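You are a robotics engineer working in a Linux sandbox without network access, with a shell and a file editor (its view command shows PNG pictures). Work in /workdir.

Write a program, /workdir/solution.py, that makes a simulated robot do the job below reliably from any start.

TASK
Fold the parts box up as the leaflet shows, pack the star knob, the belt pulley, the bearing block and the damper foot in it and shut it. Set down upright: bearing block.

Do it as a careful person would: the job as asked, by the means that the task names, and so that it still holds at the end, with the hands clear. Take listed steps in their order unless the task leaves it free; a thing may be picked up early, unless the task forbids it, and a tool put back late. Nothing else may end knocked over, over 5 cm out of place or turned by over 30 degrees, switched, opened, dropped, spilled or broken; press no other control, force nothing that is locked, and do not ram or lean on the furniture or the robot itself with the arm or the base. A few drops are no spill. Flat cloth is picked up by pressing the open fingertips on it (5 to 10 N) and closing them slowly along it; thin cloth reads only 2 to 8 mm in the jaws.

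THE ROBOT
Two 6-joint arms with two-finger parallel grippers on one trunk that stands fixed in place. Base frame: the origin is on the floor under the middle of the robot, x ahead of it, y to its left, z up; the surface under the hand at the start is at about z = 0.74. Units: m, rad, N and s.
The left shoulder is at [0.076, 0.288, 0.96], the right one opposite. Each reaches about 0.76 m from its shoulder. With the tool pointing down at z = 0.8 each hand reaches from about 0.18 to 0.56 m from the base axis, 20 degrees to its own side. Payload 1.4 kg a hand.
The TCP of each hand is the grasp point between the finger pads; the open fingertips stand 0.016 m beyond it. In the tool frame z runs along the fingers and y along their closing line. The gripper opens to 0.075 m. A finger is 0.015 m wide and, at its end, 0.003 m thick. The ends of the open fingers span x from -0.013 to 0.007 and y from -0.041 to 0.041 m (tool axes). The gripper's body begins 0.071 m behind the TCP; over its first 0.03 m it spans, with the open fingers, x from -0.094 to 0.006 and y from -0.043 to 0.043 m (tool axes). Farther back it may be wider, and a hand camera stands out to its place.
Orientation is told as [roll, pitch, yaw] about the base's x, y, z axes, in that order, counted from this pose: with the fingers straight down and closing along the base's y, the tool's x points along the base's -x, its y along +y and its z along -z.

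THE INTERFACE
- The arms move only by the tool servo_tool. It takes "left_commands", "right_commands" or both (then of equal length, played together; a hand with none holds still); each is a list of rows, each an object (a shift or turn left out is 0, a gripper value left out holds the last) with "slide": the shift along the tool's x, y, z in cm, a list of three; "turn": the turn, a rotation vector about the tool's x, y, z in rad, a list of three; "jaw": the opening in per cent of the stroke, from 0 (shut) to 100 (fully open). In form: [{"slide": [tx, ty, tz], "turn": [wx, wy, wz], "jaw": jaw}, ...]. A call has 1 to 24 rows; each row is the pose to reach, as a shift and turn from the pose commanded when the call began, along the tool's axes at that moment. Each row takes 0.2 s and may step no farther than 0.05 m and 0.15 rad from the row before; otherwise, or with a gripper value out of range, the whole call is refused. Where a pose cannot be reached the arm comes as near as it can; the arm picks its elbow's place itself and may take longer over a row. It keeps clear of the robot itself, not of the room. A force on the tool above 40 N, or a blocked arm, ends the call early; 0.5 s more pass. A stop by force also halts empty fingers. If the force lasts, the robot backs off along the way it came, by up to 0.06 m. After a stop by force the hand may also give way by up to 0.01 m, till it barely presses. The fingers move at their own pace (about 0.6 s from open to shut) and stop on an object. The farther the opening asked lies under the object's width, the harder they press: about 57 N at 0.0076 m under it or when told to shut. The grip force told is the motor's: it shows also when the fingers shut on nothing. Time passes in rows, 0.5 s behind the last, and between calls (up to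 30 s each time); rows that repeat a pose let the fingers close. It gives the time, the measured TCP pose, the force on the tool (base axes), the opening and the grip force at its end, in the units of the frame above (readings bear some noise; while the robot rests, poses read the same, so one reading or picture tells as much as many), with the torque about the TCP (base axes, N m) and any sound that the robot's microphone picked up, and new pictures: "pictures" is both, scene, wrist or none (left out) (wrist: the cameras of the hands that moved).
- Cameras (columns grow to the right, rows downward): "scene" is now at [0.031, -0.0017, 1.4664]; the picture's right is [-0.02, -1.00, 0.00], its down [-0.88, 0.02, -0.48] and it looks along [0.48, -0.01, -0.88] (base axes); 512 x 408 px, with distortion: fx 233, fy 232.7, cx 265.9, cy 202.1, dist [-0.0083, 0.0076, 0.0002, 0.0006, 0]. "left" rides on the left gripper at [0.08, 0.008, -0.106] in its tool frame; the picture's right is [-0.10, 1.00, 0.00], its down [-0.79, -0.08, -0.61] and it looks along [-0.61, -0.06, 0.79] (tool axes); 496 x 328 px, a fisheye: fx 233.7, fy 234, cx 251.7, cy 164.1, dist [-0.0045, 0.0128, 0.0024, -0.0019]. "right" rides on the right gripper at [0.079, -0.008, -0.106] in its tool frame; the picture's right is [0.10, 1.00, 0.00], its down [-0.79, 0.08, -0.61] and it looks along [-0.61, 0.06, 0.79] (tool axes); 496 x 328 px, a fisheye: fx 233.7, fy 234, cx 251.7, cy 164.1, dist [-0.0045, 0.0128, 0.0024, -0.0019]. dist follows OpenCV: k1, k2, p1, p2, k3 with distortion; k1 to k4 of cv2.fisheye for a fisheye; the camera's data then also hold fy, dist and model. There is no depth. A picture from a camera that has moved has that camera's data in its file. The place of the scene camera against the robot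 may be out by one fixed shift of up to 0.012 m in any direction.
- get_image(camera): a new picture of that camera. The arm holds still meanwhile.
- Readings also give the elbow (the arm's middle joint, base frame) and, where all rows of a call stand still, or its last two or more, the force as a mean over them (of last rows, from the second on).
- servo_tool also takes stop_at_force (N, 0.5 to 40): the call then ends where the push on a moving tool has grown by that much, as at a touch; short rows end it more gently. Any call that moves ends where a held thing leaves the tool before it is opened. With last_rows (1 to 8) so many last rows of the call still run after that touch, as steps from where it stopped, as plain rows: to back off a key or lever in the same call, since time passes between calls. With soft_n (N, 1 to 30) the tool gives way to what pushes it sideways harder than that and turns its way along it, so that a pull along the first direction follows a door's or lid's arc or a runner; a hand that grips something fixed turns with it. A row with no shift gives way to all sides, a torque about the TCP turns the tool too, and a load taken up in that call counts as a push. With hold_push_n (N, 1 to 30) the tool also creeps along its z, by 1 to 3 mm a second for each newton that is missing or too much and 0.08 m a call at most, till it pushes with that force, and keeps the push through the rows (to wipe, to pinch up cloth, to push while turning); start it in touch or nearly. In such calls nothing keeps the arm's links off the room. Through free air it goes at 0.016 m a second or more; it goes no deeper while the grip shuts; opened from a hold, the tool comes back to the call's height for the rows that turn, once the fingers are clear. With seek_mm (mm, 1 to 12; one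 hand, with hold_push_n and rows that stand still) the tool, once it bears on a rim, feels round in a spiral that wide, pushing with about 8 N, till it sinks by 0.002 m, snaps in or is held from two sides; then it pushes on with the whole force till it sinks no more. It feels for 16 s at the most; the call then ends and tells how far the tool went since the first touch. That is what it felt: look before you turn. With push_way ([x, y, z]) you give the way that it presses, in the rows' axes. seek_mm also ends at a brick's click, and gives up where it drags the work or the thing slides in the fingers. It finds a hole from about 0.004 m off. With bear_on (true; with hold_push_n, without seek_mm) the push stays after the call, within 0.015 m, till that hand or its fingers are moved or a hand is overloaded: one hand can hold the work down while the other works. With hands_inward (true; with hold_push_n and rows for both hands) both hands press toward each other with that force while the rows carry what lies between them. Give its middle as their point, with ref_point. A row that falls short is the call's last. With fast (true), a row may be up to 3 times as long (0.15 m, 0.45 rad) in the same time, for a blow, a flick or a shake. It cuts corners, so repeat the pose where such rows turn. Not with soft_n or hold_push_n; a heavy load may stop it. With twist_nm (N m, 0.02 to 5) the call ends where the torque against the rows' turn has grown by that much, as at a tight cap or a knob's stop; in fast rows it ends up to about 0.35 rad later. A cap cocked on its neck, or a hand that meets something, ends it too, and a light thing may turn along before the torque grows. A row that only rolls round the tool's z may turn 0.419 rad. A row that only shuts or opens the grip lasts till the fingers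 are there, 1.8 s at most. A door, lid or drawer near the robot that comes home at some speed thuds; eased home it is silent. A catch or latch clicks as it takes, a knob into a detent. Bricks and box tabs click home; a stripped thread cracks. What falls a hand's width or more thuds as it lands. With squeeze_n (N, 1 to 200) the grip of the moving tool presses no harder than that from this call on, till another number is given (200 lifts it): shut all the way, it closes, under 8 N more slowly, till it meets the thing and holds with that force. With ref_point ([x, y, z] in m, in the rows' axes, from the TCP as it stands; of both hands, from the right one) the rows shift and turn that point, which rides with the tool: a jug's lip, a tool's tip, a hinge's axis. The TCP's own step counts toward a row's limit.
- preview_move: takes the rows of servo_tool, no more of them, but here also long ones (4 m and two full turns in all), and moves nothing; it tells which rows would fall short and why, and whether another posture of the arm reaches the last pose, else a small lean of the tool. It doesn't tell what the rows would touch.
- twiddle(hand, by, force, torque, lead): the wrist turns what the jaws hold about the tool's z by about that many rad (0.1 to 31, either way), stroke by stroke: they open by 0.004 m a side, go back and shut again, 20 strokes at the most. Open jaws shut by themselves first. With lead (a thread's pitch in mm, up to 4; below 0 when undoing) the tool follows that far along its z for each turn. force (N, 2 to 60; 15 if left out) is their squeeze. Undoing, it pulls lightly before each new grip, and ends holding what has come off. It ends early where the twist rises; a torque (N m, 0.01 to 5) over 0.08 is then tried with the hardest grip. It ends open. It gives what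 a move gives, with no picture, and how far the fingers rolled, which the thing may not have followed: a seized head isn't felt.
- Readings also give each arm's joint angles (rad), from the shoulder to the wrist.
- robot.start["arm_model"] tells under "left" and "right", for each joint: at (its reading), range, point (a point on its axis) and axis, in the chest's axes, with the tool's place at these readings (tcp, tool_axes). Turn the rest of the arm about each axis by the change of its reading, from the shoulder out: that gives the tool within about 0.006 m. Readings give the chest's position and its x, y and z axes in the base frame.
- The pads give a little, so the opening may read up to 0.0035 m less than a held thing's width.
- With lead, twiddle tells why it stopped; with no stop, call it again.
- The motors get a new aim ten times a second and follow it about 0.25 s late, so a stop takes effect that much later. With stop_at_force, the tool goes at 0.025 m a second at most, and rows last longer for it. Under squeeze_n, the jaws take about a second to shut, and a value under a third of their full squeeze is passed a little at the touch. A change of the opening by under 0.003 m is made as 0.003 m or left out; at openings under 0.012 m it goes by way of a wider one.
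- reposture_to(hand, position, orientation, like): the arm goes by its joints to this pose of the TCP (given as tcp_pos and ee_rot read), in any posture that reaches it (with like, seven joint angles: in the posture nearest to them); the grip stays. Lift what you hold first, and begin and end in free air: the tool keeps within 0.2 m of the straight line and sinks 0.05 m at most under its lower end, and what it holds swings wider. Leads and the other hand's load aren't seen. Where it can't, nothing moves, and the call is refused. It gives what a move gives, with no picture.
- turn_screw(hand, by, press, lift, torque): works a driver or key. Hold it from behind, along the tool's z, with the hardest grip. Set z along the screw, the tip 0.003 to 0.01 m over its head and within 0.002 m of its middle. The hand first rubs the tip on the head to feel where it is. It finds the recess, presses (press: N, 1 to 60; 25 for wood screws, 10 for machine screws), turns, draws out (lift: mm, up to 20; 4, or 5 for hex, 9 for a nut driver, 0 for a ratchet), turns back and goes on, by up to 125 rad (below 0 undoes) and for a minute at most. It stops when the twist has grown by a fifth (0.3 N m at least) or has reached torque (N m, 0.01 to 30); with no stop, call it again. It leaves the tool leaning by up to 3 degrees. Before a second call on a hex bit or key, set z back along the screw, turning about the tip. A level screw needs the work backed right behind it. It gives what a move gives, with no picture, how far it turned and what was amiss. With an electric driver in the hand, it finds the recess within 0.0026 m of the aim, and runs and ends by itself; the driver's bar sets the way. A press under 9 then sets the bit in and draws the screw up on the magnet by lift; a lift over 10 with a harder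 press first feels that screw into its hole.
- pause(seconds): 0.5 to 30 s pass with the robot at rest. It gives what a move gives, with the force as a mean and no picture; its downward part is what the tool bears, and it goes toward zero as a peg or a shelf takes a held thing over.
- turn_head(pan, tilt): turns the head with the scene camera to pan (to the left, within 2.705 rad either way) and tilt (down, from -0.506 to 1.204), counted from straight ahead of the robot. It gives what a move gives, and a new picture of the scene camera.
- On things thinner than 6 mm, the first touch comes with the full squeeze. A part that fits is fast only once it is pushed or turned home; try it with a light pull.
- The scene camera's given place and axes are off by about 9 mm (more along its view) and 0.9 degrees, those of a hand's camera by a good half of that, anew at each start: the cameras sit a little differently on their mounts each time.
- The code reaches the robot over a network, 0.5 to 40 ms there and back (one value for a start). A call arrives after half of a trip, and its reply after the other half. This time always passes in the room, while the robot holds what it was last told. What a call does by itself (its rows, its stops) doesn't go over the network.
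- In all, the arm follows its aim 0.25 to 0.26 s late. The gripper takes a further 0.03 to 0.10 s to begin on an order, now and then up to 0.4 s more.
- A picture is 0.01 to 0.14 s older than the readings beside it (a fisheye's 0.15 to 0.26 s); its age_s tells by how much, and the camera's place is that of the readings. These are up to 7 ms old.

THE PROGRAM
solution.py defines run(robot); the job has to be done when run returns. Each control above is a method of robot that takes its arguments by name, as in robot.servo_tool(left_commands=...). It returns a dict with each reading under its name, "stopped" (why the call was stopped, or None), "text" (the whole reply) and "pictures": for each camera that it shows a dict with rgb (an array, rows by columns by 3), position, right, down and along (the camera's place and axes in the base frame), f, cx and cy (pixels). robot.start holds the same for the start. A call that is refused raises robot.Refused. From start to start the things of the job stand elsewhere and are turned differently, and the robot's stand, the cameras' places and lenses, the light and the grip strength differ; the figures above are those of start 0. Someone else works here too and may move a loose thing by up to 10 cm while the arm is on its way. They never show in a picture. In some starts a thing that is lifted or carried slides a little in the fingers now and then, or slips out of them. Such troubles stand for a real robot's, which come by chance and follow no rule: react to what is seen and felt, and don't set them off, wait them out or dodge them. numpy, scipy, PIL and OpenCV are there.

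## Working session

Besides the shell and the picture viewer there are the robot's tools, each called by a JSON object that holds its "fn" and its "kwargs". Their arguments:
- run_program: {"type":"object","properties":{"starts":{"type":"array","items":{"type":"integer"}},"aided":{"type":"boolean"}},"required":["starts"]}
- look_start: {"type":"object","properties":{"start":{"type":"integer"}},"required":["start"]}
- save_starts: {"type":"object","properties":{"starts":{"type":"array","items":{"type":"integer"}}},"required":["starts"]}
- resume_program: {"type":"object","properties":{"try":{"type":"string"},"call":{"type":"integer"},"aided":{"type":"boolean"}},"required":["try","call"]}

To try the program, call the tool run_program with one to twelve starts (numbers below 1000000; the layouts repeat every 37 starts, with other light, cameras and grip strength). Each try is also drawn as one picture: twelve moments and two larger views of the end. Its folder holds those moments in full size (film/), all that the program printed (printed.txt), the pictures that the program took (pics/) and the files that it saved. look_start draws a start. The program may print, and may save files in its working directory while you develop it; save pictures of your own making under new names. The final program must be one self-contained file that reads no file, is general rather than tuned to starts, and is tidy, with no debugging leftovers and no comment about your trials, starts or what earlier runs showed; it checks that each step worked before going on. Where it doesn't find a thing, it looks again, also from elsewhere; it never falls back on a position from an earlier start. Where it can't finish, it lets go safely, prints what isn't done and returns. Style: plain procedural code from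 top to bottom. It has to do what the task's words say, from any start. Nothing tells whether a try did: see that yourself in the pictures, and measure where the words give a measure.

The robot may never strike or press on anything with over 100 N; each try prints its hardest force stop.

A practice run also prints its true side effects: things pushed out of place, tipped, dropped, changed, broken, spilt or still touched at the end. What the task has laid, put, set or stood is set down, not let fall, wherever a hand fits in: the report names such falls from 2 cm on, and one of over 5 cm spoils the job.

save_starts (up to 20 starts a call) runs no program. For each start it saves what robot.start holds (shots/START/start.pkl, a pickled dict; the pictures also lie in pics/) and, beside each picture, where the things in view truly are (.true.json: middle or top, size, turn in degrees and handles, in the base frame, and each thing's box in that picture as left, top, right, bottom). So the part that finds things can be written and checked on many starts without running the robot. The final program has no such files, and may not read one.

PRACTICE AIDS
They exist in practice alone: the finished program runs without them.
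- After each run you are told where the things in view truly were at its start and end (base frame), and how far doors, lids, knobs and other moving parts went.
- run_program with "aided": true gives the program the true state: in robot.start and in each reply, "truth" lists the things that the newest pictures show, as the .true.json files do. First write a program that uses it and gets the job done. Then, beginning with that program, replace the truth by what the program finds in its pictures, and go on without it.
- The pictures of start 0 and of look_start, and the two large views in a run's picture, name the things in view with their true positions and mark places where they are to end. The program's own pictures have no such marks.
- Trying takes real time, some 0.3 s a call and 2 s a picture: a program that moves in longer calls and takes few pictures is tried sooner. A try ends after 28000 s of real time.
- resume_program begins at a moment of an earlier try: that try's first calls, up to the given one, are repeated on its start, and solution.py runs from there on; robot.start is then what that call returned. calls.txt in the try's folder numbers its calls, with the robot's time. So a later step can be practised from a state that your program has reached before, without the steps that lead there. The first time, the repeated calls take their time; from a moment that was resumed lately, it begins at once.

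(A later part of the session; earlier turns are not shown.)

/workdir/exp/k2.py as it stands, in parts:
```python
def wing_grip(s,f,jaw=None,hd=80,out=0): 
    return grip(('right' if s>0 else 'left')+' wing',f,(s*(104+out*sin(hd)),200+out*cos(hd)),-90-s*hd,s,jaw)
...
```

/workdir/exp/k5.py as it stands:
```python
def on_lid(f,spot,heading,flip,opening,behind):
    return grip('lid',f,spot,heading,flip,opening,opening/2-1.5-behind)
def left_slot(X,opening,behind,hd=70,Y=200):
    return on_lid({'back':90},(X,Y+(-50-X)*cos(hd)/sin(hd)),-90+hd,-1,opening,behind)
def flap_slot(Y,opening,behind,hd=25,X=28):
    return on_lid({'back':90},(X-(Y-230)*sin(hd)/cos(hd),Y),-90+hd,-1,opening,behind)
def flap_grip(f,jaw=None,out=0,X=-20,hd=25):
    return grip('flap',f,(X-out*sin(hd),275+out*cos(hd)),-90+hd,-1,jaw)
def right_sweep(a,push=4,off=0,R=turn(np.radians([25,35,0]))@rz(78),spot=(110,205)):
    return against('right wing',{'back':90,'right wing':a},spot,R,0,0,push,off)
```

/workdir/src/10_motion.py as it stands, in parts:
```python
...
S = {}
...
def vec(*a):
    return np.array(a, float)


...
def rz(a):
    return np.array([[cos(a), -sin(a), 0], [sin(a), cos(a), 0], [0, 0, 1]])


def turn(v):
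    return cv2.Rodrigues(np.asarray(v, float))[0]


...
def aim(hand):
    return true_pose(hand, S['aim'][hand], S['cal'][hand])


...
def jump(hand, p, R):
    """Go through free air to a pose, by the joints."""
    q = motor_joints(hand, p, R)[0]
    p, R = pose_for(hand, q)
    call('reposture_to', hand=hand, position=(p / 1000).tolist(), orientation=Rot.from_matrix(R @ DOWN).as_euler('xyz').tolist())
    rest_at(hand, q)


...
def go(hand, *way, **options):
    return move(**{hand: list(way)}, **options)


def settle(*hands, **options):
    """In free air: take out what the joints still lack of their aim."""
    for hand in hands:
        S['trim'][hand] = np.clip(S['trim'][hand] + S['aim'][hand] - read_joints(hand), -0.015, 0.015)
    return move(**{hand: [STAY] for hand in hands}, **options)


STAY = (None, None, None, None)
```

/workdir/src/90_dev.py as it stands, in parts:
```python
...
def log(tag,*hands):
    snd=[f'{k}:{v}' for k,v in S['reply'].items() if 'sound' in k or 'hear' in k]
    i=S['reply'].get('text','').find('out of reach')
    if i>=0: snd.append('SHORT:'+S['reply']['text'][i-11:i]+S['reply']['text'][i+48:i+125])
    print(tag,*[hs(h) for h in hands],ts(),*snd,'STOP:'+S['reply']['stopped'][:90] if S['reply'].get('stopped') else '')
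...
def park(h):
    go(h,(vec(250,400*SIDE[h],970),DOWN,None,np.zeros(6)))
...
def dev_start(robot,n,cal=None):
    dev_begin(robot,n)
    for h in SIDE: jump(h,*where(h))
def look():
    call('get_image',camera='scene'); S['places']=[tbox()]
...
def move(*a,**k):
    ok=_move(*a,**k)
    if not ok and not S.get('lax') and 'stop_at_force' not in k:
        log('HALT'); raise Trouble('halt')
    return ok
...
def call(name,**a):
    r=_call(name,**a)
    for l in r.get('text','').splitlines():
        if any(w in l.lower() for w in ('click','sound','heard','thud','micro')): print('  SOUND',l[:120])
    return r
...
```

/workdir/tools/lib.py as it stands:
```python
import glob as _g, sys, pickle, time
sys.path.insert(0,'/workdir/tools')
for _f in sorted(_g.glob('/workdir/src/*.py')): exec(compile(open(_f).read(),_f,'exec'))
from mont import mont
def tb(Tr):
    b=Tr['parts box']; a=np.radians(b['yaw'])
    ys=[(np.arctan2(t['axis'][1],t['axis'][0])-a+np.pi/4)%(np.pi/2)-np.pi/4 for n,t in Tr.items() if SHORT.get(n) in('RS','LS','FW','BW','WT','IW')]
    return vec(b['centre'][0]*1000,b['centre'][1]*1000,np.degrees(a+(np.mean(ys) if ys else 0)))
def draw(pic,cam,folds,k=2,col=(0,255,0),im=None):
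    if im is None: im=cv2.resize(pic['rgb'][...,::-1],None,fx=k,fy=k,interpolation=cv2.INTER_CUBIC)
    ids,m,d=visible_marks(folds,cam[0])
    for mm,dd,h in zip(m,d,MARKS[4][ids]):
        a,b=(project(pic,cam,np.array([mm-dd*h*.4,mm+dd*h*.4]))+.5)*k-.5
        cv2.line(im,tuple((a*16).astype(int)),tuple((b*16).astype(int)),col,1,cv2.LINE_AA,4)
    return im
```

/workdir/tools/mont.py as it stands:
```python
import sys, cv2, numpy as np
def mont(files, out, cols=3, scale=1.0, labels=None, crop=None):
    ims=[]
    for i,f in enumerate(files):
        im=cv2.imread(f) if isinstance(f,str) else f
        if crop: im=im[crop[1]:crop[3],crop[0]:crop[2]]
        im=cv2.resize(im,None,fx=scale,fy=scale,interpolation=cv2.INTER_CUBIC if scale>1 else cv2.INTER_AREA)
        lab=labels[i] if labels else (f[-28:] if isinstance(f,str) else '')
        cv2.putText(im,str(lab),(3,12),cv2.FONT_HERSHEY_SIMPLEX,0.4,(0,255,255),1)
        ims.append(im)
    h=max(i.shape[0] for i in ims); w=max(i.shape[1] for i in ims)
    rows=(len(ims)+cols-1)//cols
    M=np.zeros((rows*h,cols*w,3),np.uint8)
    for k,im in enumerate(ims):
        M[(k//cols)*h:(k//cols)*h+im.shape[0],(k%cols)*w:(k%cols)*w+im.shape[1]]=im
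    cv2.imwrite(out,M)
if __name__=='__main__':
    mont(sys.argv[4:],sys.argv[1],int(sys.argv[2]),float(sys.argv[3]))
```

```bash
cd /workdir; for f in g0 g2 g3 g4 k0 k2 k3 k4 k5; do echo "#### $f"; cat exp/$f.py; done; echo; cat tools/design.py; cat tools/d6.py; cat tools/b.sh
```

```text
#### g0
def holder(h,x,y,by=25,toward=None,yaw=90):
    R=lean(90+90*SIDE[h] if toward is None else toward,by,yaw)
    return lambda z=3,push=(0,0,0):P((x,y,z),R,jaw=0,push=push)
def side(s):
    w,h=('right','left') if s>0 else ('left','right'); name=w+' side'
    hold=holder(h,-45*s,0,28)
    f=(0,-15*s,16); R=lean(90-90*s,5,90)
    at=lambda x,z,R,fx=0,fz=0:P((s*x,0,z),R,f,30,(s*fx,0,fz))
    def arc(a,r,R,N,t,back=0): return at(86.5-back+r*cos(a)+1.5*sin(a),1.5+r*sin(a)-1.5*cos(a),R,-N*cos(a)-t*sin(a),-N*sin(a)+t*cos(a))
    move(**{h:[hold(80),hold(8)],w:[at(135,80,R),at(135,8,R)]})
    go(h,hold(),hold(push=(0,0,-22)),step=10)
    for N in (18,22,26):
        go(w,at(135,8,R),at(135,0,R),at(135,0,R,0,-6),at(128,0,R,-10,-6),step=5)
        move(**{h:[hold(push=(s*N*.6,0,-28))],w:[at(128,0,R,-N,-5),*[arc(a,43,R,N,min(3,a*.3),1.5) for a in (3,12,20,28)],STAY,STAY,STAY]},step=4,pictures='wrist'); log('lift',w)
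        move(**{h:[hold(push=(0,0,-22))],w:[arc(24,43,R,0,0),at(140,20,R)]},pictures='wrist'); log('free',w)
        if ang(name)>4.5: break
    R2=lean(90-90*s,35,90)
    go(w,at(140,6,R2),step=15)
    go(w,at(136,1.7,R2,0,-4),at(124,1.7,R2,-6,-3),arc(15,38,R2,3,2),arc(30,36,R2,2,3),step=5)
    go(w,*[arc(a,33,R2,0,5) for a in range(45,141,5)],step=10,pictures='wrist'); log('over',w)
    call('pause',seconds=6)
    go(w,*[arc(a,33,R2,0,0) for a in range(140,65,-10)],at(125,70,R2),step=10)
    go(h,hold(),hold(80)); look(); log('side done')
def ear(s,e,top=150):
    w,h=('right','left') if s>0 else ('left','right'); name=w+(' front ear' if e<0 else ' back ear')
    hold=holder(h,-40*s,-25*e,28)
    def arc(a,push=1,off=0,up=0):
        t=np.clip((a-50)/40,0,1)
        R=lean(90-s*(90+20+a*.3),30-8*t,90-35*s)
        p=against(name,{w+' side':82,name:a},(s*(96+20*t),e*(68.2+48-10*t)),R,push=push*1.0,off=off)
        return (p[0]+[0,0,up],*p[1:])
    move(**{h:[hold(80),hold(8)],w:[arc(0,0,12,70),arc(0,0,12)]})
    go(h,hold(),hold(push=(0,0,-15)),step=10)
    for a0,a1 in ((0,30),(35,60),(65,90),(95,120),(125,top)):
        go(w,*[arc(a) for a in range(a0,a1+1,5)],step=10,pictures='wrist'); log(a1,w)
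    call('pause',seconds=6)
    go(w,*[arc(a,0) for a in range(top,70,-15)],arc(70,0,0,60),step=15)
    go(h,hold(),hold(80)); look(); log('ear done')
#### g2
def front_tip(top=50):
    h='left'
    go('right',(aim('right')[0]+[0,-60,40],None,None,None)); park('right')
    R=rx(-15)@lean(180,3,90)
    at=lambda up,jaw:P((-86.5-(22+up)*.05,-38,23+up),R,(0,0,0),jaw)
    via(h,at(80,26)); go(h,at(60,26),at(0,26),step=15)
    go(h,at(0,0),STAY,STAY,STAY,squeeze_n=40)
    g=at(0,0)
    go(h,*[swung(g,(0,-71.6,0),rx(t),(0,0,3)) for t in np.linspace(0,top,5)],step=10); log(top,h)
    call('pause',seconds=3)
    go(h,*[swung(g,(0,-71.6,0),rx(t),(0,0,1)) for t in np.linspace(top,0,6)],step=15)
    go(h,at(0,26),STAY,STAY,at(70,26)); look(); log('tipped')
def front_roll(X=20):
    w,h='right','left'
    hold=holder(h,-38,32,25,toward=-158,yaw=43)
    R=ry(26)@lean(-90,8,180); g=50
    def on(f,r,i,s,push=2,off=0): return against('inner',{'front':f,'rim':r,'inner':i},(X,-121.5-s),R,np.clip(f*.6,14,46) if r<10 else 46,-1,push,off)
    go(h,hold(90),hold(8)); go(h,hold(),hold(push=(0,0,-20)),step=10)
    via(w,P((X,-175,90),R,(0,-7,16),14))
    go(w,P((X,-175,15),R,(0,-7,16),14),step=15)
    go(w,*[on(*k) for k in ((22,2,2,29,0),(45,6,5,27),(70,8,7,30),(90,8,7,33),(92,15,12,33,4),(92,35,13,33,4),(92,55,14,33,4),(91,75,15,32,4),(90,92,21,30,4),(90,97,35,29,4))],step=6); log('up',w)
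    R=ry(26)@lean(-90,0,180)
    go(w,P((X,-68.2,17),R,corner(R),46,(0,0,-3)),P((X,-68.2,3.5),R,corner(R),46,(0,-2,-2)),STAY,step=4,pictures='wrist'); log('down',w)
    S['lax']=True
    for g in (14,8,6,10.5):
        go(w,(None,None,g,None),STAY,STAY,STAY,pictures='wrist'); log(g,w); print(S['reply']['stopped'] or '')
    call('pause',seconds=2); look(); log('wait',w)
    go(w,(None,None,24,None),STAY,STAY); go(w,P((X,-68,80),R)); go(h,hold(),hold(80)); look(); log('done')
def run(robot):
    dev_start(robot,32); look()
    front_roll()
#### g3
def over(s,top=149,F=12):
    w,h=('right','left') if s>0 else ('left','right'); name=w+' side'
    hold=holder(h,-45*s,0,28)
    R=lean(90-90*s,25,90)
    def arc(a,push,off=0): return against(name,{name:a},(s*(86.5+35),0),R,0,0,push,off)
    go(h,hold(80)); go(w,P((s*110,0,80),R,jaw=0))
    go(h,hold(8),hold(),hold(push=(0,0,-20)),step=10)
    go(w,arc(79,0,5),*[arc(a,4) for a in range(80,136,11)],arc(top,F),STAY,step=8); log(top,w)
    call('pause',seconds=6); look(); log('held',w)
    go(w,*[arc(a,0) for a in range(140,75,-10)],P((s*110,0,80),R),step=10)
    go(h,hold(),hold(80)); look(); log('side done')
def ear(s,e,top=148,side=88,first=-25):
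    w,h=('right','left') if s>0 else ('left','right'); name=w+(' front ear' if e<0 else ' back ear')
    hold=holder(h,-40*s,-25*e,28)
    def arc(a,push=1,off=0,up=0):
        t=np.clip((a-50)/40,0,1)
        R=lean(90-s*(90+20+a*.3),30-8*t,90-35*s)
        p=against(name,{w+' side':side,name:a},(s*(96+20*t),e*(68.2+48-10*t)),R,push=push*1.0,off=off)
        return (p[0]+[0,0,up],*p[1:])
    move(**{h:[hold(80),hold(8)],w:[arc(first,0,10,70),arc(first,0,10)]})
    go(h,hold(),hold(push=(0,0,-15)),step=10)
    for a0,a1 in ((first,60),(65,top)):
        go(w,*[arc(a) for a in np.linspace(a0,a1,12)],step=10,pictures='wrist'); log(a1,w)
    call('pause',seconds=6)
    go(w,*[arc(a,0) for a in range(top,70,-15)],arc(70,0,0,60),step=15)
    go(h,hold(),hold(80)); look(); log('ear done')
def run(robot):
    dev_start(robot,32); look()
    over(-1); over(1); ear(1,-1); ear(-1,-1)
#### g4
def run(robot):
    dev_start(robot,32); look()
    park('left')
    w='right'; R=lean(0,10,90)
    at=lambda z,f=0:P((0,-68,z),R,jaw=0,push=(0,0,-f))
    via(w,at(80)); go(w,at(50),at(47),step=10)
    for f in (5,10,15,20,25,30):
        go(w,at(46,f),STAY,pictures='wrist'); log(f,w)
    go(w,at(47),at(100),pictures='both'); look(); log('done')
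#### k0
def side_grip(h,Y,by):
    R=rx(by)@rz(90); s=-SIDE[h]
    return lambda up=0,jaw=0:P((86.5*s,Y-up*.2,26+up),R,(0,0,0),jaw)
def take(h,at):
    via(h,at(80,26)); go(h,at(60,26),at(0,26),step=15)
    go(h,at(0,0),STAY,STAY,STAY,squeeze_n=40)
def leave(h,at):
    go(h,(None,None,26,None),STAY,STAY,at(70,26))
def back_ear(s,top=150):
    w='right' if s>0 else 'left'; name=w+' back ear'
    R=turn(np.radians([25,28,0] if s>0 else [3,-15,0]))@rz(78)
    def arc(a,push=1,off=0,up=0):
        p=against(name,{w+' side':89,name:a},(s*108,68.2+38),R,push=push*1.0,off=off)
        return (p[0]+[0,0,up],*p[1:])
    via(w,arc(-15,0,10,70)); go(w,arc(-15,0,10))
    go(w,*[arc(a) for a in np.linspace(-15,top,22)],step=10,pictures='wrist'); log(top,w)
    call('pause',seconds=6)
    go(w,*[arc(a,0) for a in range(top,70,-15)],arc(70,0,0,70),step=15)
    look(); log('ear done')
#### k2
def wing_grip(s,f,jaw=None,hd=80,out=0): 
    return grip(('right' if s>0 else 'left')+' wing',f,(s*(104+out*sin(hd)),200+out*cos(hd)),-90-s*hd,s,jaw)
def raise_lid(hd=72):
    L=(*aim('left'),0,np.zeros(6)); pitch=lambda p,t:swung(p,(0,-73,0),rx(t))[:2]+p[2:]
    R0=turn(np.radians([32,46,0]))@rz(60); R1=box_frame(S['places'][-1])[1].T@wing_grip(1,{'back':90},20,hd)[1]@DOWN
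    def fork(t,A,out=0,off=0):
        u=(A/90)**2; R=rx(-t)@R0@turn(turn_of(R0.T@R1)*u)
        p=against('right wing',{'back':A},(96-8*u,182+15*u),R,60-40*u,-1,min(A/10,1.5),off)
        return pitch((p[0]+[0,-out,0],*p[1:]),t)
    go('left',pitch(L,12),STAY,step=15)
    p=fork(12,0,45,6); via('right',(p[0]+[0,0,60],*p[1:]))
    go('right',p,fork(12,0,0,6),step=15,pictures='both'); log('at','right')
    steps=[(12,0),(12,8),(6,18),(0,30),(0,45),(0,60),(0,70),(0,80),(0,90)]
    move(left=[pitch(L,t) for t,A in steps],right=[fork(t,A) for t,A in steps],step=15,pictures='both'); log('up','left','right')
    S['lax']=True
    go('right',wing_grip(1,{'back':90},14,hd)); go('right',(None,None,0,None),STAY,STAY,STAY,squeeze_n=40); log('grip','right')
    call('pause',seconds=4)
    go('left',(None,None,26,None),STAY,STAY); go('left',(L[0]+[-20,20,90],None,None,None),pictures='both'); log('left off','right')
def left_wing(top=125):
    f=lambda a:{'back':90,'left wing':a}
    jump('left',*wing_grip(-1,f(0),30,68,60)[:2])
    go('left',wing_grip(-1,f(0),30,68,50),wing_grip(-1,f(0),30,68),step=15,pictures='both'); log('at','left')
    go('left',(None,None,0,None),STAY,STAY,STAY,squeeze_n=40); log('grip','left')
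    go('left',*[wing_grip(-1,f(a),0,68) for a in np.linspace(0,top,10)],STAY,step=15,pictures='both'); log('swung','left','right')
    call('pause',seconds=5)
    go('left',*[wing_grip(-1,f(a),0,68) for a in np.linspace(top,70,4)],wing_grip(-1,f(70),20,68),STAY,wing_grip(-1,f(70),20,68,50),step=15,pictures='both'); log('left wing done')
def run(robot):
    dev_start(robot,32); look()
    S['jaw']['left']=0
    park('right'); raise_lid(); left_wing()
#### k3
def flap_grip(f,jaw=None,out=0,X=-42,hd=38):
    return grip('flap',f,(X-out*sin(hd),270+out*cos(hd)),-90+hd,-1,jaw)
def right_wing(top=115,hd=72):
    f=lambda a:{'back':82,'lid':8,'right wing':a}
    p=aim('left'); go('left',(p[0]+[-30,40,70],None,None,None))
    jump('left',*flap_grip(f(0),30,55)[:2])
    go('left',flap_grip(f(0),30,45),flap_grip(f(0),30),step=15,pictures='both'); log('at','left')
    S['lax']=True
    go('left',(None,None,0,None),STAY,STAY,STAY,squeeze_n=40); log('grip','left')
    go('right',*[wing_grip(1,{'back':90,'right wing':a},0,hd) for a in np.linspace(0,top,10)],STAY,step=15,pictures='both'); log('swung','left','right')
    call('pause',seconds=5)
    f=lambda a:{'back':90,'right wing':a}
    go('right',*[wing_grip(1,f(a),0,hd) for a in np.linspace(top,65,4)],wing_grip(1,f(65),20,hd),STAY,wing_grip(1,f(65),20,hd,50),step=15,pictures='both'); log('right wing done')
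    park('right')
def flap(top=120):
    steps=[dict(back=82-30*t,lid=8-8*t,flap=top*t) for t in np.linspace(0,1,10)]
    go('left',*[flap_grip(f,0) for f in steps],STAY,step=15,pictures='both'); log('flap','left')
    call('pause',seconds=5)
    f=dict(back=52,flap=70)
    go('left',flap_grip({**f,'flap':95},0),flap_grip(f,0),flap_grip(f,24),STAY,flap_grip(f,24,50),step=15,pictures='both'); log('flap done')
    park('left'); look(); log('end')
def run(robot):
    dev_start(robot,32); S['places']=[vec(372,96,-89)]
    S['jaw']['right']=0
    right_wing(); flap()
#### k4
def pusher(A,push=1.5,off=0,back=None):
    u=np.clip((A-45)/60,0,1); v=np.clip((A-100)/50,0,1)
    R=turn(np.radians([33-38*u+10*v,50+5*u-15*v,0]))@rz(65+25*u)
    b=min(A,86) if back is None else back
    return against('lid',{'back':b,'lid':A-b},(62-45*v,175+50*u),R,0,0,push,off)
RH=turn(np.radians([34,-25,0]))@rz(45)
def rim_holder(z=0,push=0,out=0):
    return P((-30,-69-out,45+z),RH,corner(RH),0,(0,0,-push))
def tucker(Y,z):
    return P((-30,Y,z),RH,(0,0,16),0)
def moved(): return abs(tbox()-S['places'][-1]).max()>10
def run(robot):
    dev_start(robot,32); look()
    at=side_grip('left',-20,10); take('left',at); S['places']=[vec(420,90,-90)]; go('left',at(),STAY,step=15); leave('left',at); look()
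    go('left',(None,None,0,None)); via('left',rim_holder(60)); go('left',rim_holder(10),rim_holder(),rim_holder(0,22),step=10); log('hold','left')
    p=pusher(40,0,10); p=(p[0]+[0,-60,0],*p[1:]); go('right',(None,None,0,None)); via('right',p)
    go('right',pusher(40,0,10))
    for a0,a1 in ((45,85),(90,120),(125,145),(148,154),(155,159)):
        go('right',*[pusher(a) for a in np.linspace(a0,a1,6)],step=15,pictures='both'); log(a1,'right')
        if moved(): return
    go('left',rim_holder(0),rim_holder(3,0,25),tucker(-95,62),step=10,pictures='both'); log('off','left')
    if moved(): return
    go('left',tucker(-58,62),step=8,pictures='both'); log('tuck','left')
    for a in (166,170):
        go('right',pusher(a,4),STAY,step=5,pictures='both'); log(a,'right','left')
    go('left',tucker(-95,75))
    if moved(): return
    for f in (5,10,20):
        go('right',pusher(178,f),STAY,step=5,pictures='both'); log(f,'right')
    call('pause',seconds=6)
    go('right',pusher(178,0),pusher(165,0),pusher(160,0,40),step=10,pictures='both'); log('off','right')
#### k5
def on_lid(f,spot,heading,flip,opening,behind):
    return grip('lid',f,spot,heading,flip,opening,opening/2-1.5-behind)
def left_slot(X,opening,behind,hd=70,Y=200):
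    return on_lid({'back':90},(X,Y+(-50-X)*cos(hd)/sin(hd)),-90+hd,-1,opening,behind)
def flap_slot(Y,opening,behind,hd=25,X=28):
    return on_lid({'back':90},(X-(Y-230)*sin(hd)/cos(hd),Y),-90+hd,-1,opening,behind)
def flap_grip(f,jaw=None,out=0,X=-20,hd=25):
    return grip('flap',f,(X-out*sin(hd),275+out*cos(hd)),-90+hd,-1,jaw)
def right_sweep(a,push=4,off=0,R=turn(np.radians([25,35,0]))@rz(78),spot=(110,205)):
    return against('right wing',{'back':90,'right wing':a},spot,R,0,0,push,off)

from lib import *
SL,SX,SBOX=pickle.load(open('/workdir/v/spheres.pkl','rb'))
S.update(cal={h:np.zeros(15) for h in SIDE},places=[vec(400,100,-90)])
def spheres(hand,q):
    s,d=SIDE[hand],np.degrees(q); base=rz(-s*d[0])
    o=vec(60,300*s,960)+base@vec(20,0,0); R1=base@ry(d[1]); e=o+R1@vec(0,0,264); R2=base@ry(d[1]+d[2]); w=e+R2@vec(-60,0,245)
    R3=base@ry(d[1]+d[2]+d[3]); w2=w+R3@vec(0,0,74); R4=R3@rx(s*(90-d[4])); p,R=pose_for(hand,q)
    return np.array([o,e,w,w2,p])[SL]+np.einsum('sij,sj->si',np.array([R1,R2,R3,R4,R])[SL],SX[:,:3])
def grid(*a): return np.stack(np.meshgrid(*a),-1).reshape(-1,3)
BODY=np.vstack([grid(np.linspace(-94,6,7),np.linspace(-45,45,7),[-71]),grid(np.linspace(-94,6,7),[-55,55],[-85,-110]),grid([-94,6],np.linspace(-45,45,5),[-90,-110]),grid([30,65,102],[-20,0,20],[-95,-130])])
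def hand_points(opening,h0=6):
    h,u,v=[a.ravel() for a in np.meshgrid(np.arange(h0,86,5),np.linspace(0,1,6),[0,1])]
    return np.vstack([BODY]+[np.stack([6-u*(13+h),s*(opening/2+v*(2.6+0.27*h)),16-h],1) for s in (1,-1)])
def panel_gap(pts,folds,skip=()):
    best=(99,'')
    for n,(R,t) in frames(folds).items():
        if n in skip or (abs(R[2,2]-1)<1e-6 and abs(t[2])<1e-6): continue
        a=(pts-t)@R; o=np.array(PANELS[n][3],float)
        if n=='inner': o=o[[0,1,10,11]]
        way=unit(np.roll(o,-1,0)-o); d=a[:,None,:2]-o
        out=np.maximum(-(way[:,0]*d[...,1]-way[:,1]*d[...,0]).min(1),0)
        best=min(best,(np.hypot(out,a[:,2]-1.5).min()-1.5,n))
    return best
def margins(poses,folds=None,skip={}):
    "poses {hand:(p,R,opening,..)} -> dict of margins in mm"
    m={}; sp={}
    c,B=box_frame(S['places'][-1])
    for h,(p,R,j,*rest) in poses.items():
        q,room=joints_for(h,p,R); k=h[0]
        lim=np.minimum(q-LIMITS[:,0],LIMITS[:,1]-q); lim[2]=9
        m[k+'q%d'%(lim.argmin()+1)]=np.degrees(lim.min())*2-10
        w=p-R@vec(44,0,166.3)-vec(60,300*SIDE[h],960); ph=q[1:4].sum()
        m[k+'reach']=516.2-np.hypot(np.hypot(*w[:2])-20-74*np.sin(ph),w[2]-74*np.cos(ph))-15
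        sp[h]=spheres(h,q+give(h,q,rest[0]) if rest and rest[0] is not None else q)
        m[k+'plate']=(norm(sp[h]-np.clip(sp[h],[-300,-500,SBOX[1]],[SBOX[0],500,SBOX[2]]))-SX[:,3])[2:].min()-8
        m[k+'table']=min((p+BODY@R.T)[:,2].min(),(spheres(h,q)[:,2]-SX[:,3])[:21].min())-TABLE-20
        if folds is not None:
            g,n=panel_gap((p+hand_points(j or 0)@R.T-c)@B,folds,skip.get(h,())); m[k+':'+n]=(g-4)*3
    if len(sp)==2: m['arms']=(norm(sp['left'][:,None]-sp['right'])-SX[:,3][:,None]-SX[:,3]).min()-12
    return m
def worst(keys,x,places):
    w={}
    for pl in places:
        S['places']=[vec(*pl)]
        for i,k in enumerate(keys(*x)):
            for n,v in margins(*k).items():
                if v<w.get(n,(999,))[0]: w[n]=(round(v),pl[1],i)
    return sorted((v,n) for n,v in w.items())
def search(keys,lo,hi,places,n=500,seed=0,cap=40):
    rng=np.random.default_rng(seed); lo,hi=vec(*lo),vec(*hi)
    def sc(x):
        w=worst(keys,x,places); v=np.minimum([a[0][0] for a in w],cap); return -8*np.log(np.exp(-v/8).sum())
    pop=[(sc(x),tuple(x)) for x in rng.uniform(lo,hi,(n//3,len(lo)))]
    for i in range(2*n//3):
        pop=sorted(pop)[-5:]; x=np.clip(pop[rng.integers(5)][1]+rng.normal(size=len(lo))*(hi-lo)*.15*(1-i/(.7*n))*(rng.random(len(lo))<.5),lo,hi); pop.append((sc(x),tuple(x)))
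    x=np.round(max(pop)[1]); print(x,worst(keys,x,places)[:4]); return x
from design import *
F={'left side':90,'right side':90,'left front ear':90,'right front ear':90,'front':90,'rim':90,'inner':90,'left back ear':90,'right back ear':90,'back':90}
exec(open('/workdir/exp/k2.py').read()); exec(open('/workdir/exp/k5.py').read())
def show(tag,keys,x=()): print(tag,*[' | '+' '.join(f'{n}{v[0]}@{v[2]}' for v,n in worst(keys,x,[(370,y,-90)])[:3]) for y in (50,96,160,240)])
RG=lambda A=90:wing_grip(1,{'back':A},3,72)
for hd in (55,62,70):
  show(('lswing',hd),lambda:[({'right':RG(),'left':wing_grip(-1,{'back':90,'left wing':a},j,hd,o)},{**F,'left wing':a},{'right':['right wing'],'left':['left wing']}) for a,j,o in ((0,30,55),(0,3,8),(50,3,8),(100,3,8),(55,20,50))])
  show(('lslot',hd),lambda:[({'right':RG(),'left':left_slot(X,28,6,hd)},F,{'right':['right wing'],'left':['left wing']}) for X in (-140,-58)])
for hd in (10,25):
  show(('fswing',hd),lambda:[({'right':RG(A),'left':flap_grip({'back':A,'flap':a},j,o,hd=hd)},{**F,'back':A,'flap':a,'left wing':90},{'right':['right wing'],'left':['flap']}) for A,a,j,o in ((90,0,30,45),(90,0,3,0),(80,50,3,0),(70,100,3,0),(70,55,20,40))])
  show(('fslot',hd),lambda:[({'right':RG(),'left':flap_slot(Y,28,6,hd)},{**F,'left wing':90},{'right':['right wing'],'left':['flap']}) for Y in (305,226)])
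def keys(a,b,yaw,X,hd,r,Y):
    R=turn(np.radians([a,b,0]))@rz(yaw)
    return [({'left':flap_slot(228,6,0,hd,X),'right':right_sweep(t,4,0,R,(81.7+r,Y))},{**F,'flap':178,'right wing':t},{'right':['right wing'],'left':['flap','lid']}) for t in (-5,45,100,155)]
search(keys,(-10,0,0,15,0,24,195),(50,70,180,40,33,30,215),[(370,y,-90) for y in (50,150,240)],500,0)
#!/bin/bash
cd /workdir; f=""; for x in "$@"; do f="$f exp/$x.py"; done; cat src/*.py $f > solution.py; python -m py_compile solution.py
```

```bash
cd /workdir; cat >> exp/k5.py <<'E'
def slot_left_wing(hd=60):
    jump('left',*left_slot(-150,28,6,hd)[:2])
    go('left',left_slot(-150,28,6,hd),left_slot(-105,28,6,hd),step=15,pictures='both'); log('at','left')
    go('left',left_slot(-58,28,6,hd),step=6,pictures='both'); log('in','left','right')
    S['lax']=True
    go('left',left_slot(-58,18,0,hd),STAY,STAY,STAY,squeeze_n=40,pictures='both'); log('closed','left','right')
    call('pause',seconds=6)
    go('left',left_slot(-58,28,5,hd),STAY,left_slot(-140,28,5,hd),step=15,pictures='both'); log('left wing done')
def do_flap(hd=25):
    p=aim('left'); go('left',(p[0]+[-30,30,80],None,None,None))
    f=lambda A,a:{'back':A,'flap':a}
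    jump('left',*flap_grip(f(90,0),30,55)[:2])
    go('left',flap_grip(f(90,0),30,45),flap_grip(f(90,0),30),step=15,pictures='both'); log('at','left')
    go('left',(None,None,0,None),STAY,STAY,STAY,squeeze_n=40); log('grip','left')
    ts_=np.linspace(0,1,9)
    move(left=[flap_grip(f(90-20*t,100*t),0) for t in ts_],right=[wing_grip(1,{'back':90-20*t},0,72) for t in ts_],step=15,pictures='both'); log('swung','left','right')
    call('pause',seconds=2)
    go('left',flap_grip(f(70,60),0),flap_grip(f(70,60),20),STAY,flap_grip(f(70,60),20,40),step=15)
    p=aim('left'); go('left',(p[0]+[0,0,60],None,None,None))
    go('right',wing_grip(1,{'back':90},0,72),step=15); log('free')
    go('left',flap_slot(305,28,6),step=20,pictures='both'); log('over','left')
    go('left',flap_slot(226,28,6),step=6,pictures='both'); log('in','left','right')
    go('left',flap_slot(226,6,0),(None,None,0,None),STAY,STAY,STAY,squeeze_n=40,pictures='both'); log('clamp','left','right')
def sweep_right_wing(top=152):
    go('right',(None,None,24,None),STAY,STAY,wing_grip(1,{'back':90},24,72,45),step=15)
    go('right',(None,None,0,None))
    R=turn(np.radians([50,48,0]))@rz(74); sw=lambda a,push=4,off=0:right_sweep(a,push,off,R,(110.7,206))
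    p=sw(-5,0,10)
    go('right',(p[0]+[0,-35,0],*p[1:]),p,step=15,pictures='both'); log('at','right')
    for a0,a1 in ((0,60),(70,110),(120,top)):
        go('right',*[sw(a) for a in np.linspace(a0,a1,6)],step=10,pictures='both'); log(a1,'right','left')
    call('pause',seconds=6)
    go('right',*[sw(a,0) for a in (140,120,100,80)],step=15)
    p=sw(75,0,10); go('right',p,(p[0]+[0,-50,30],None,None,None)); park('right')
    go('left',flap_slot(226,28,6),STAY,flap_slot(310,28,6),step=15,pictures='both'); log('done')
    park('left'); look(); log('end')
def run(robot):
    dev_start(robot,32); S['places']=[vec(372,96,-89)]
    S['jaw']['right']=0
    slot_left_wing(); do_flap(); sweep_right_wing()
E
tools/b.sh k0 k2 k5
```

```text
(no output)
```

{"fn": "resume_program", "kwargs": {"try": "047_start32", "call": 164, "aided": true}}

```text
start 32: the program ran to its end; ended at 397 s after 33 calls; force stops 0; side effects: order box back is still touched; order box lid is still touched; order box flap is still touched; picture: runs/053_start32/film.png
truly, at the start (base frame, m): parts box middle [0.428, 0.115, 0.741], turned -88.0 degrees; star knob middle [0.292, -0.097, 0.756], turned -109.0 degrees; parts box inside top [0.43, 0.115, 0.743], turned -88.0 degrees; belt pulley middle [0.269, -0.165, 0.755], turned -109.0 degrees; bearing block middle [0.385, -0.129, 0.758], turned -19.0 degrees; damper foot middle [0.362, -0.197, 0.756], turned -109.0 degrees; order tray middle [0.328, -0.147, 0.747], turned -109.0 degrees; parts box wall top middle [0.31, 0.111, 0.741], turned to -0.0 degrees (shut 90.0, open 0.0); parts box front wall middle [0.335, 0.112, 0.741], turned to -0.0 degrees (shut 90.0, open 0.0); parts box inner wall middle [0.285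, 0.111, 0.741], turned to 0.0 degrees (shut 90.0, open 0.0); parts box right front ear middle [0.336, 0.004, 0.741], turned to -0.0 degrees (shut 90.0, open 0.0); parts box left front ear middle [0.33, 0.22, 0.741], turned to -0.0 degrees (shut 90.0, open 0.0); parts box right side middle [0.431, 0.007, 0.741], turned to 0.0 degrees (shut 90.0, open 0.0); parts box left side middle [0.425, 0.223, 0.741], turned to 0.0 degrees (shut 90.0, open 0.0); parts box back wall middle [0.521, 0.117, 0.741], turned to -0.0 degrees (shut 90.0, open 0.0); parts box right back ear middle [0.523, 0.009, 0.741], turned to 0.0 degrees (shut 90.0, open 0.0)
truly, at the end (base frame, m): parts box middle [0.26, 0.317, 0.787], turned 2.0 degrees; star knob middle [0.292, -0.097, 0.756], turned -109.0 degrees; parts box inside top [0.26, 0.317, 0.789], turned 2.0 degrees; belt pulley middle [0.269, -0.165, 0.755], turned -109.0 degrees; bearing block middle [0.385, -0.129, 0.758], turned -19.0 degrees; damper foot middle [0.362, -0.197, 0.756], turned -109.0 degrees; parts box lid flap middle [0.224, 0.401, 0.977], turned to 139.8 degrees (shut 90.0, open 0.0); parts box lid middle [0.233, 0.403, 0.923], turned to 1.9 degrees (shut 90.0, open 0.0); parts box right lid wing middle [0.327, 0.397, 0.944], turned to 33.3 degrees (shut 90.0, open 0.0); parts box left lid wing middle [0.152, 0.384, 0.914], turned to 90.3 degrees (shut 90.0, open 0.0); parts box back wall middle [0.249, 0.386, 0.838], turned to 51.5 degrees (shut 90.0, open 0.0); parts box right back ear middle [0.311, 0.372, 0.846], turned to 86.7 degrees (shut 90.0, open 0.0); parts box left back ear middle [0.189, 0.368, 0.824], turned to 88.2 degrees (shut 90.0, open 0.0); parts box right side middle [0.342, 0.31, 0.821],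 turned to 89.9 degrees (shut 90.0, open 0.0); parts box left side middle [0.173, 0.304, 0.791], turned to 91.8 degrees (shut 90.0, open 0.0); blue t-shirt middle [0.388, -0.399, 0.777], its own corners (two of the hem, then the upper outer ends) [[0.364, -0.428, 0.745], [0.375, -0.369, 0.745], [0.358, -0.31, 0.745], [0.434, -0.445, 0.745]], the middle of its top edge [0.402, -0.372, 0.804], 19% lying open
truly, parts that move: parts box wall top turns from 90 (shut) to 0 (open) degrees: -0 at the start, -0 to 89.1 on the way, 89.1 at the end; parts box front wall turns from 90 (shut) to 0 (open) degrees: -0 at the start, -0 to -0 on the way, -0 at the end; parts box inner wall turns from 90 (shut) to 0 (open) degrees: 0 at the start, 0 to 90 on the way, 90 at the end; parts box right front ear turns from 90 (shut) to 0 (open) degrees: -0 at the start, -0 to -0 on the way, -0 at the end; parts box left front ear turns from 90 (shut) to 0 (open) degrees: -0 at the start, -0 to -0 on the way, -0 at the end; parts box right side turns from 90 (shut) to 0 (open) degrees: 0 at the start, 0 to 89.9 on the way, 89.9 at the end; parts box left side turns from 90 (shut) to 0 (open) degrees: 0 at the start, 0 to 91.8 on the way, 91.8 at the end; parts box back wall turns from 90 (shut) to 0 (open) degrees: -0 at the start, -0 to 80.4 on the way, 51.5 at the end
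at l e[-0.9 -0.4 -0.7] F[-2  4 -1] g28 [366 92 -89 z745 t2] RS90 LS92 RBE89 LBE89 WT89 BW80 LID9 FL-1 LW72 
in l e[-2.1  0.2 -1.2] F[-2 -3  0] g28 r e[ 2.2  1.3 -1.7] F[3 0 0] g2 [368 90 -90 z744 t2] RS90 LS92 RBE89 LBE89 WT89 BW80 LID9 FL-1 LW135 
closed l e[-2.4  1.5 -1. ] F[-1 -1  1] g17 r e[ 2.   1.  -1.6] F[2 0 0] g2 [365 88 -88 z744 t2] RS90 LS92 RBE89 LBE89 WT89 BW80 LID9 FL-1 LW153 RW2 
left wing done [367 104 -92 z747 t4] RS90 LS92 RBE89 LBE89 WT89 BW77 LID8 FL-1 LW90 RW-4 
at l e[-0.2 -0.4  1.2] F[-1  0  2] g31 [367 103 -92 z747 t4] RS90 LS92 RBE89 LBE89 WT89 BW78 LID9 FL-1 LW90 RW-3 
grip l e[-1.2 -2.4 -1.3] F[1 2 2] g2 [363 96 -88 z747 t4] RS90 LS92 RBE89 LBE89 WT89 BW78 LID8 FL-1 LW90 RW1 
swung l e[-7.2  2.4  3.3] F[-2  0  4] g2 r e[ 0.9 -1.6 -3.3] F[ 2 -6 -1] g2 [366 100 -86 z745 t2] RS90 LS92 RBE88 LBE89 WT89 BW63 LID5 FL99 LW90 RW1 
free [362 103 -87 z746 t3] RS90 RBE89 LBE89 WT89 IW90 BW78 LID8 FL55 LW90 RW1 
over l e[-0.1 -0.2 -0. ] F[-1 -4 -1] g26 [362 103 -87 z746 t3] RS90 RBE89 LBE89 WT89 IW90 BW78 LID8 FL55 LW90 RW1 
in l e[-4.6 -4.1 -0.1] F[-2 -2  2] g26 r e[ 2.8 -0.  -4.4] F[ 1  0 -2] g2 [364 99 -88 z743 t1] RS90 LS92 RBE89 LBE89 WT89 BW80 LID10 FL138 LW90 
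clamp l e[-5.4 -2.7 -0.5] F[-2 -4  1] g7 r e[ 1.8 -1.5 -3.2] F[ 0  0 -1] g2 [361 98 -87 z744 t1] RS90 LS92 RBE89 LBE89 WT89 BW79 LID9 FL172 LW90 RW1 
at r e[0.6 0.8 0.4] F[ 2 -3  0] g0 [362 98 -87 z744 t1] RS90 LS92 RBE89 LBE89 WT89 BW79 LID10 FL172 LW90 RW1 
60 r e[ 5.1  4.1 -2.6] F[ 3  5 -1] g0 l e[ -7.4 -19.   -0.9] F[-1 -3  3] g7 [335 100 -89 z744 t1] RS90 LS92 RBE89 LBE89 WT89 BW77 LID8 FL172 LW90 RW17 
110 r e[10.1  7.4 -8. ] F[ 9 -1  0] g0 l e[-19.  -15.   -2.4] F[-5  1  3] g7 [341 122 -87 z745 t2] RS90 LS92 RBE89 LBE89 WT89 BW77 LID10 FL172 LW90 RW40 
152 r e[11.1  8.  -7.6] F[ 8 -3  0] g0 l e[-20.2  -8.7  -2.6] F[-6  0  3] g7 [348 125 -87 z746 t3] RS90 LS92 RBE88 LBE89 WT89 BW74 LID15 FL172 LW90 RW60 
done [372 128 -87 z783 t34] RS90 LS92 RBE86 LBE88 BW50 LID2 FL134 LW90 RW33 
end [260 317 2 z787 t27] RS90 LS92 RBE87 LBE88 BW52 LID2 FL140 LW90 RW33
```

```bash
cd /workdir; ls runs/053_start32/pics | wc -l; python tools/show.py last scene 0:16 4 0.75; cat tools/show.py
```

```text
64
/workdir/runs/053_start32 16
import sys,glob,os; sys.path.insert(0,'/workdir/tools')
from mont import *
# show.py run cam i,j,k [cols scale crop]
run=sorted(glob.glob(f'/workdir/runs/{sys.argv[1]}*'))[-1] if sys.argv[1]!='last' else max(glob.glob('/workdir/runs/*'),key=lambda d:int(os.path.basename(d).split('_')[0]))
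fs=sorted(glob.glob(f'{run}/pics/*{sys.argv[2]}.png'),key=lambda f:int(os.path.basename(f).split('_')[0]))
print(run,len(fs))
if ':' in sys.argv[3]: fs=eval(f'fs[{sys.argv[3]}]')
else: fs=[fs[int(i)] for i in sys.argv[3].split(',')]
cols=int(sys.argv[4]) if len(sys.argv)>4 else 3; sc=float(sys.argv[5]) if len(sys.argv)>5 else 1
crop=[int(v) for v in sys.argv[6].split(',')] if len(sys.argv)>6 else None
mont([cv2.imread(f) if 'scene' in f else cv2.imread(f)[::-1,::-1].copy() for f in fs],'/workdir/v/a.png',cols,sc,labels=[os.path.basename(f) for f in fs],crop=crop)
```

View /workdir/v/a.png

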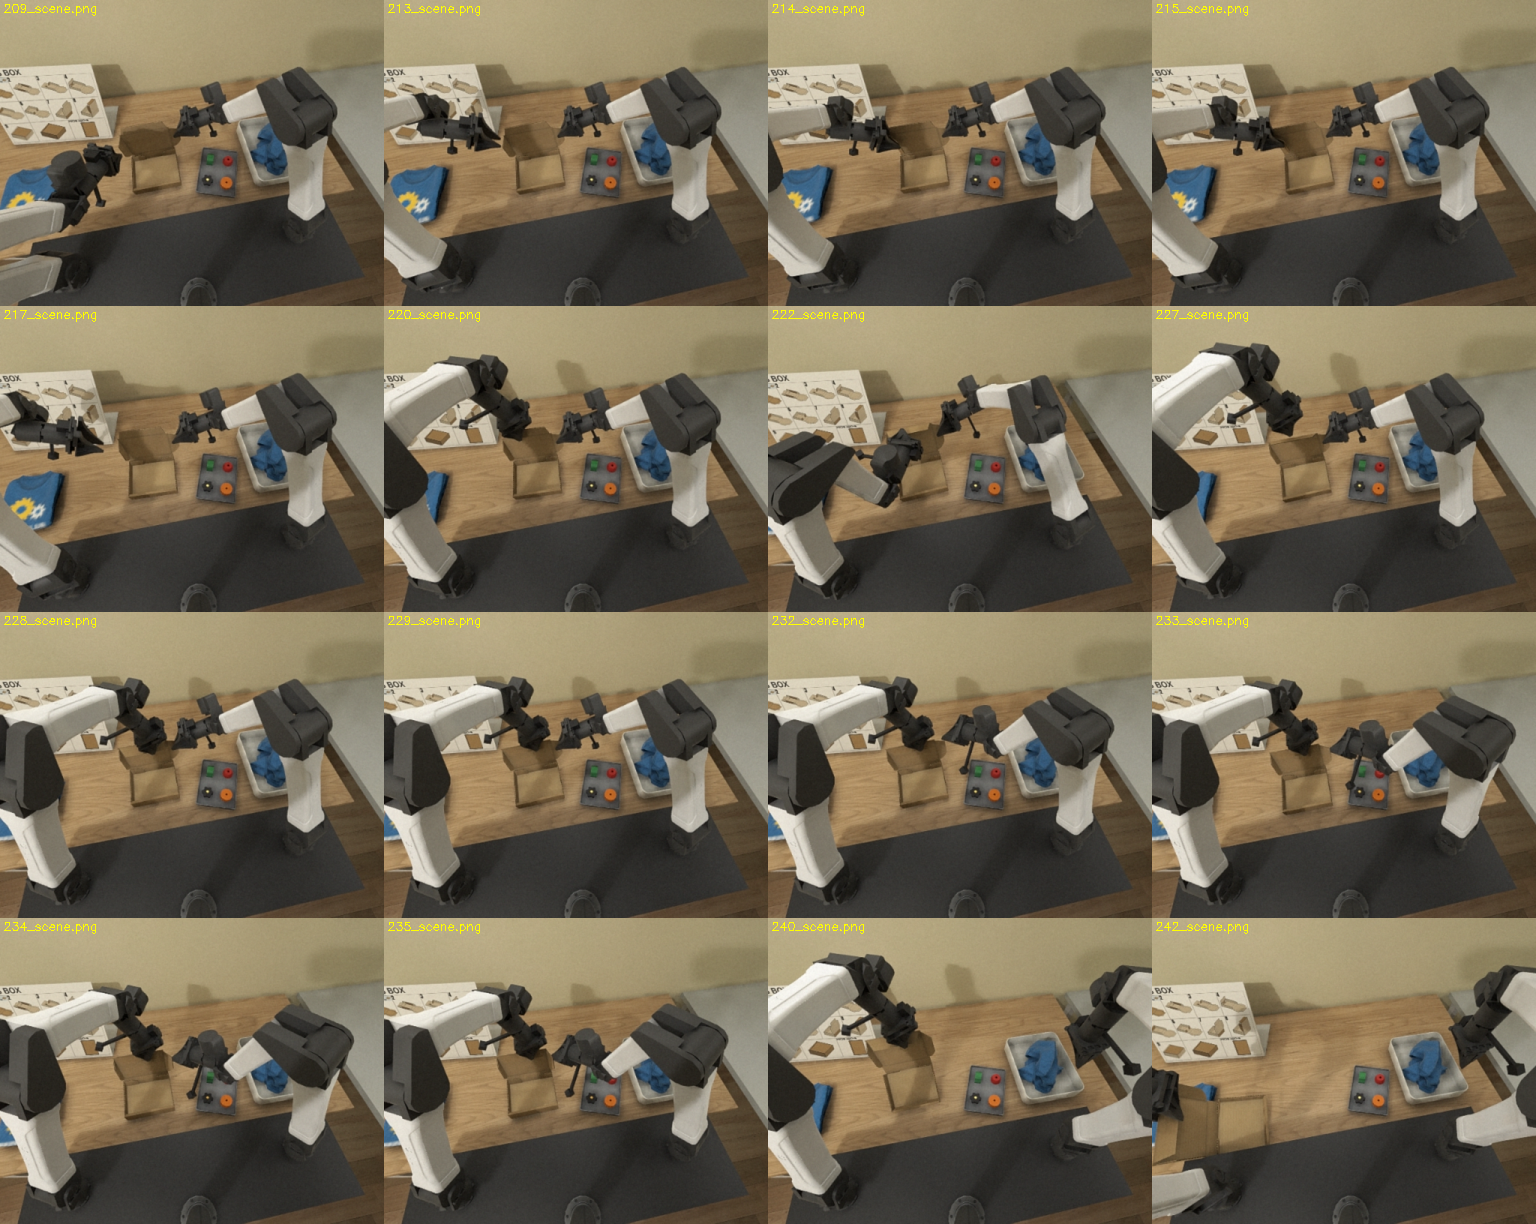

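```bash
cd /workdir; tail -22 runs/053_start32/calls.txt | cut -c1-150
```

```text
176 348.2 s servo_tool
177 352.1 s servo_tool
178 354.7 s pause
179 357.6 s servo_tool
180 358.5 s servo_tool
181 359.9 s servo_tool
182 361.6 s servo_tool
183 365.1 s servo_tool
184 367.3 s servo_tool
185 369.2 s servo_tool
186 370.5 s servo_tool
187 374.1 s servo_tool
188 376.2 s servo_tool
189 378.0 s servo_tool
190 379.7 s servo_tool
191 386.2 s pause
192 387.6 s servo_tool
193 388.7 s servo_tool
194 391.8 s servo_tool
195 394.2 s servo_tool
196 397.3 s servo_tool
197 397.3 s get_image
```

```bash
cd /workdir; cat > exp/k6.py <<'E'
def countered(hold,work):
    F=work[3][:3]
    return (*hold[:3],-np.r_[F,work[3][3:]+np.cross(work[0]-hold[0],F)])
def sweep_right_wing(top=152,F=5.5):
    go('right',(None,None,24,None),STAY,STAY,wing_grip(1,{'back':90},24,72,45),step=15)
    go('right',(None,None,0,None))
    L=(*flap_slot(226,6,0)[:2],0,np.zeros(6))
    R=turn(np.radians([50,48,0]))@rz(74); sw=lambda a,push=F,off=0:right_sweep(a,push,off,R,(110.7,206))
    p=sw(-5,0,10)
    move(left=[L],right=[(p[0]+[0,-35,0],*p[1:]),p],step=15); settle('left','right',pictures='both'); log('at','right','left')
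    both=lambda ws,**k:move(left=[countered(L,w) for w in ws],right=ws,**k)
    both([sw(0,0),sw(8,F/2)],step=10)
    for a0,a1 in ((15,60),(70,110),(120,top)):
        both([sw(a) for a in np.linspace(a0,a1,6)],step=10,pictures='both'); log(a1,'right','left')
    call('pause',seconds=6)
    both([sw(a,0) for a in (140,120,100,80)],step=15)
    p=sw(75,0,10); go('right',p,(p[0]+[0,-50,30],None,None,None)); log('off'); park('right')
    f={'back':60}
    go('left',on_lid(f,(28,226),-65,-1,6,0)[:2]+(0,None),step=15)
    go('left',on_lid(f,(28,226),-65,-1,56,3),STAY,on_lid(f,(-5,300),-65,-1,56,3),step=15,pictures='both'); log('done')
    park('left'); look(); log('end')
def run(robot):
    dev_start(robot,32); S['places']=[vec(372,96,-89)]
    S['jaw']['right']=S['jaw']['left']=0; S['lax']=True
    sweep_right_wing()
E
tools/b.sh k0 k2 k5 k6
```

```text
(no output)
```

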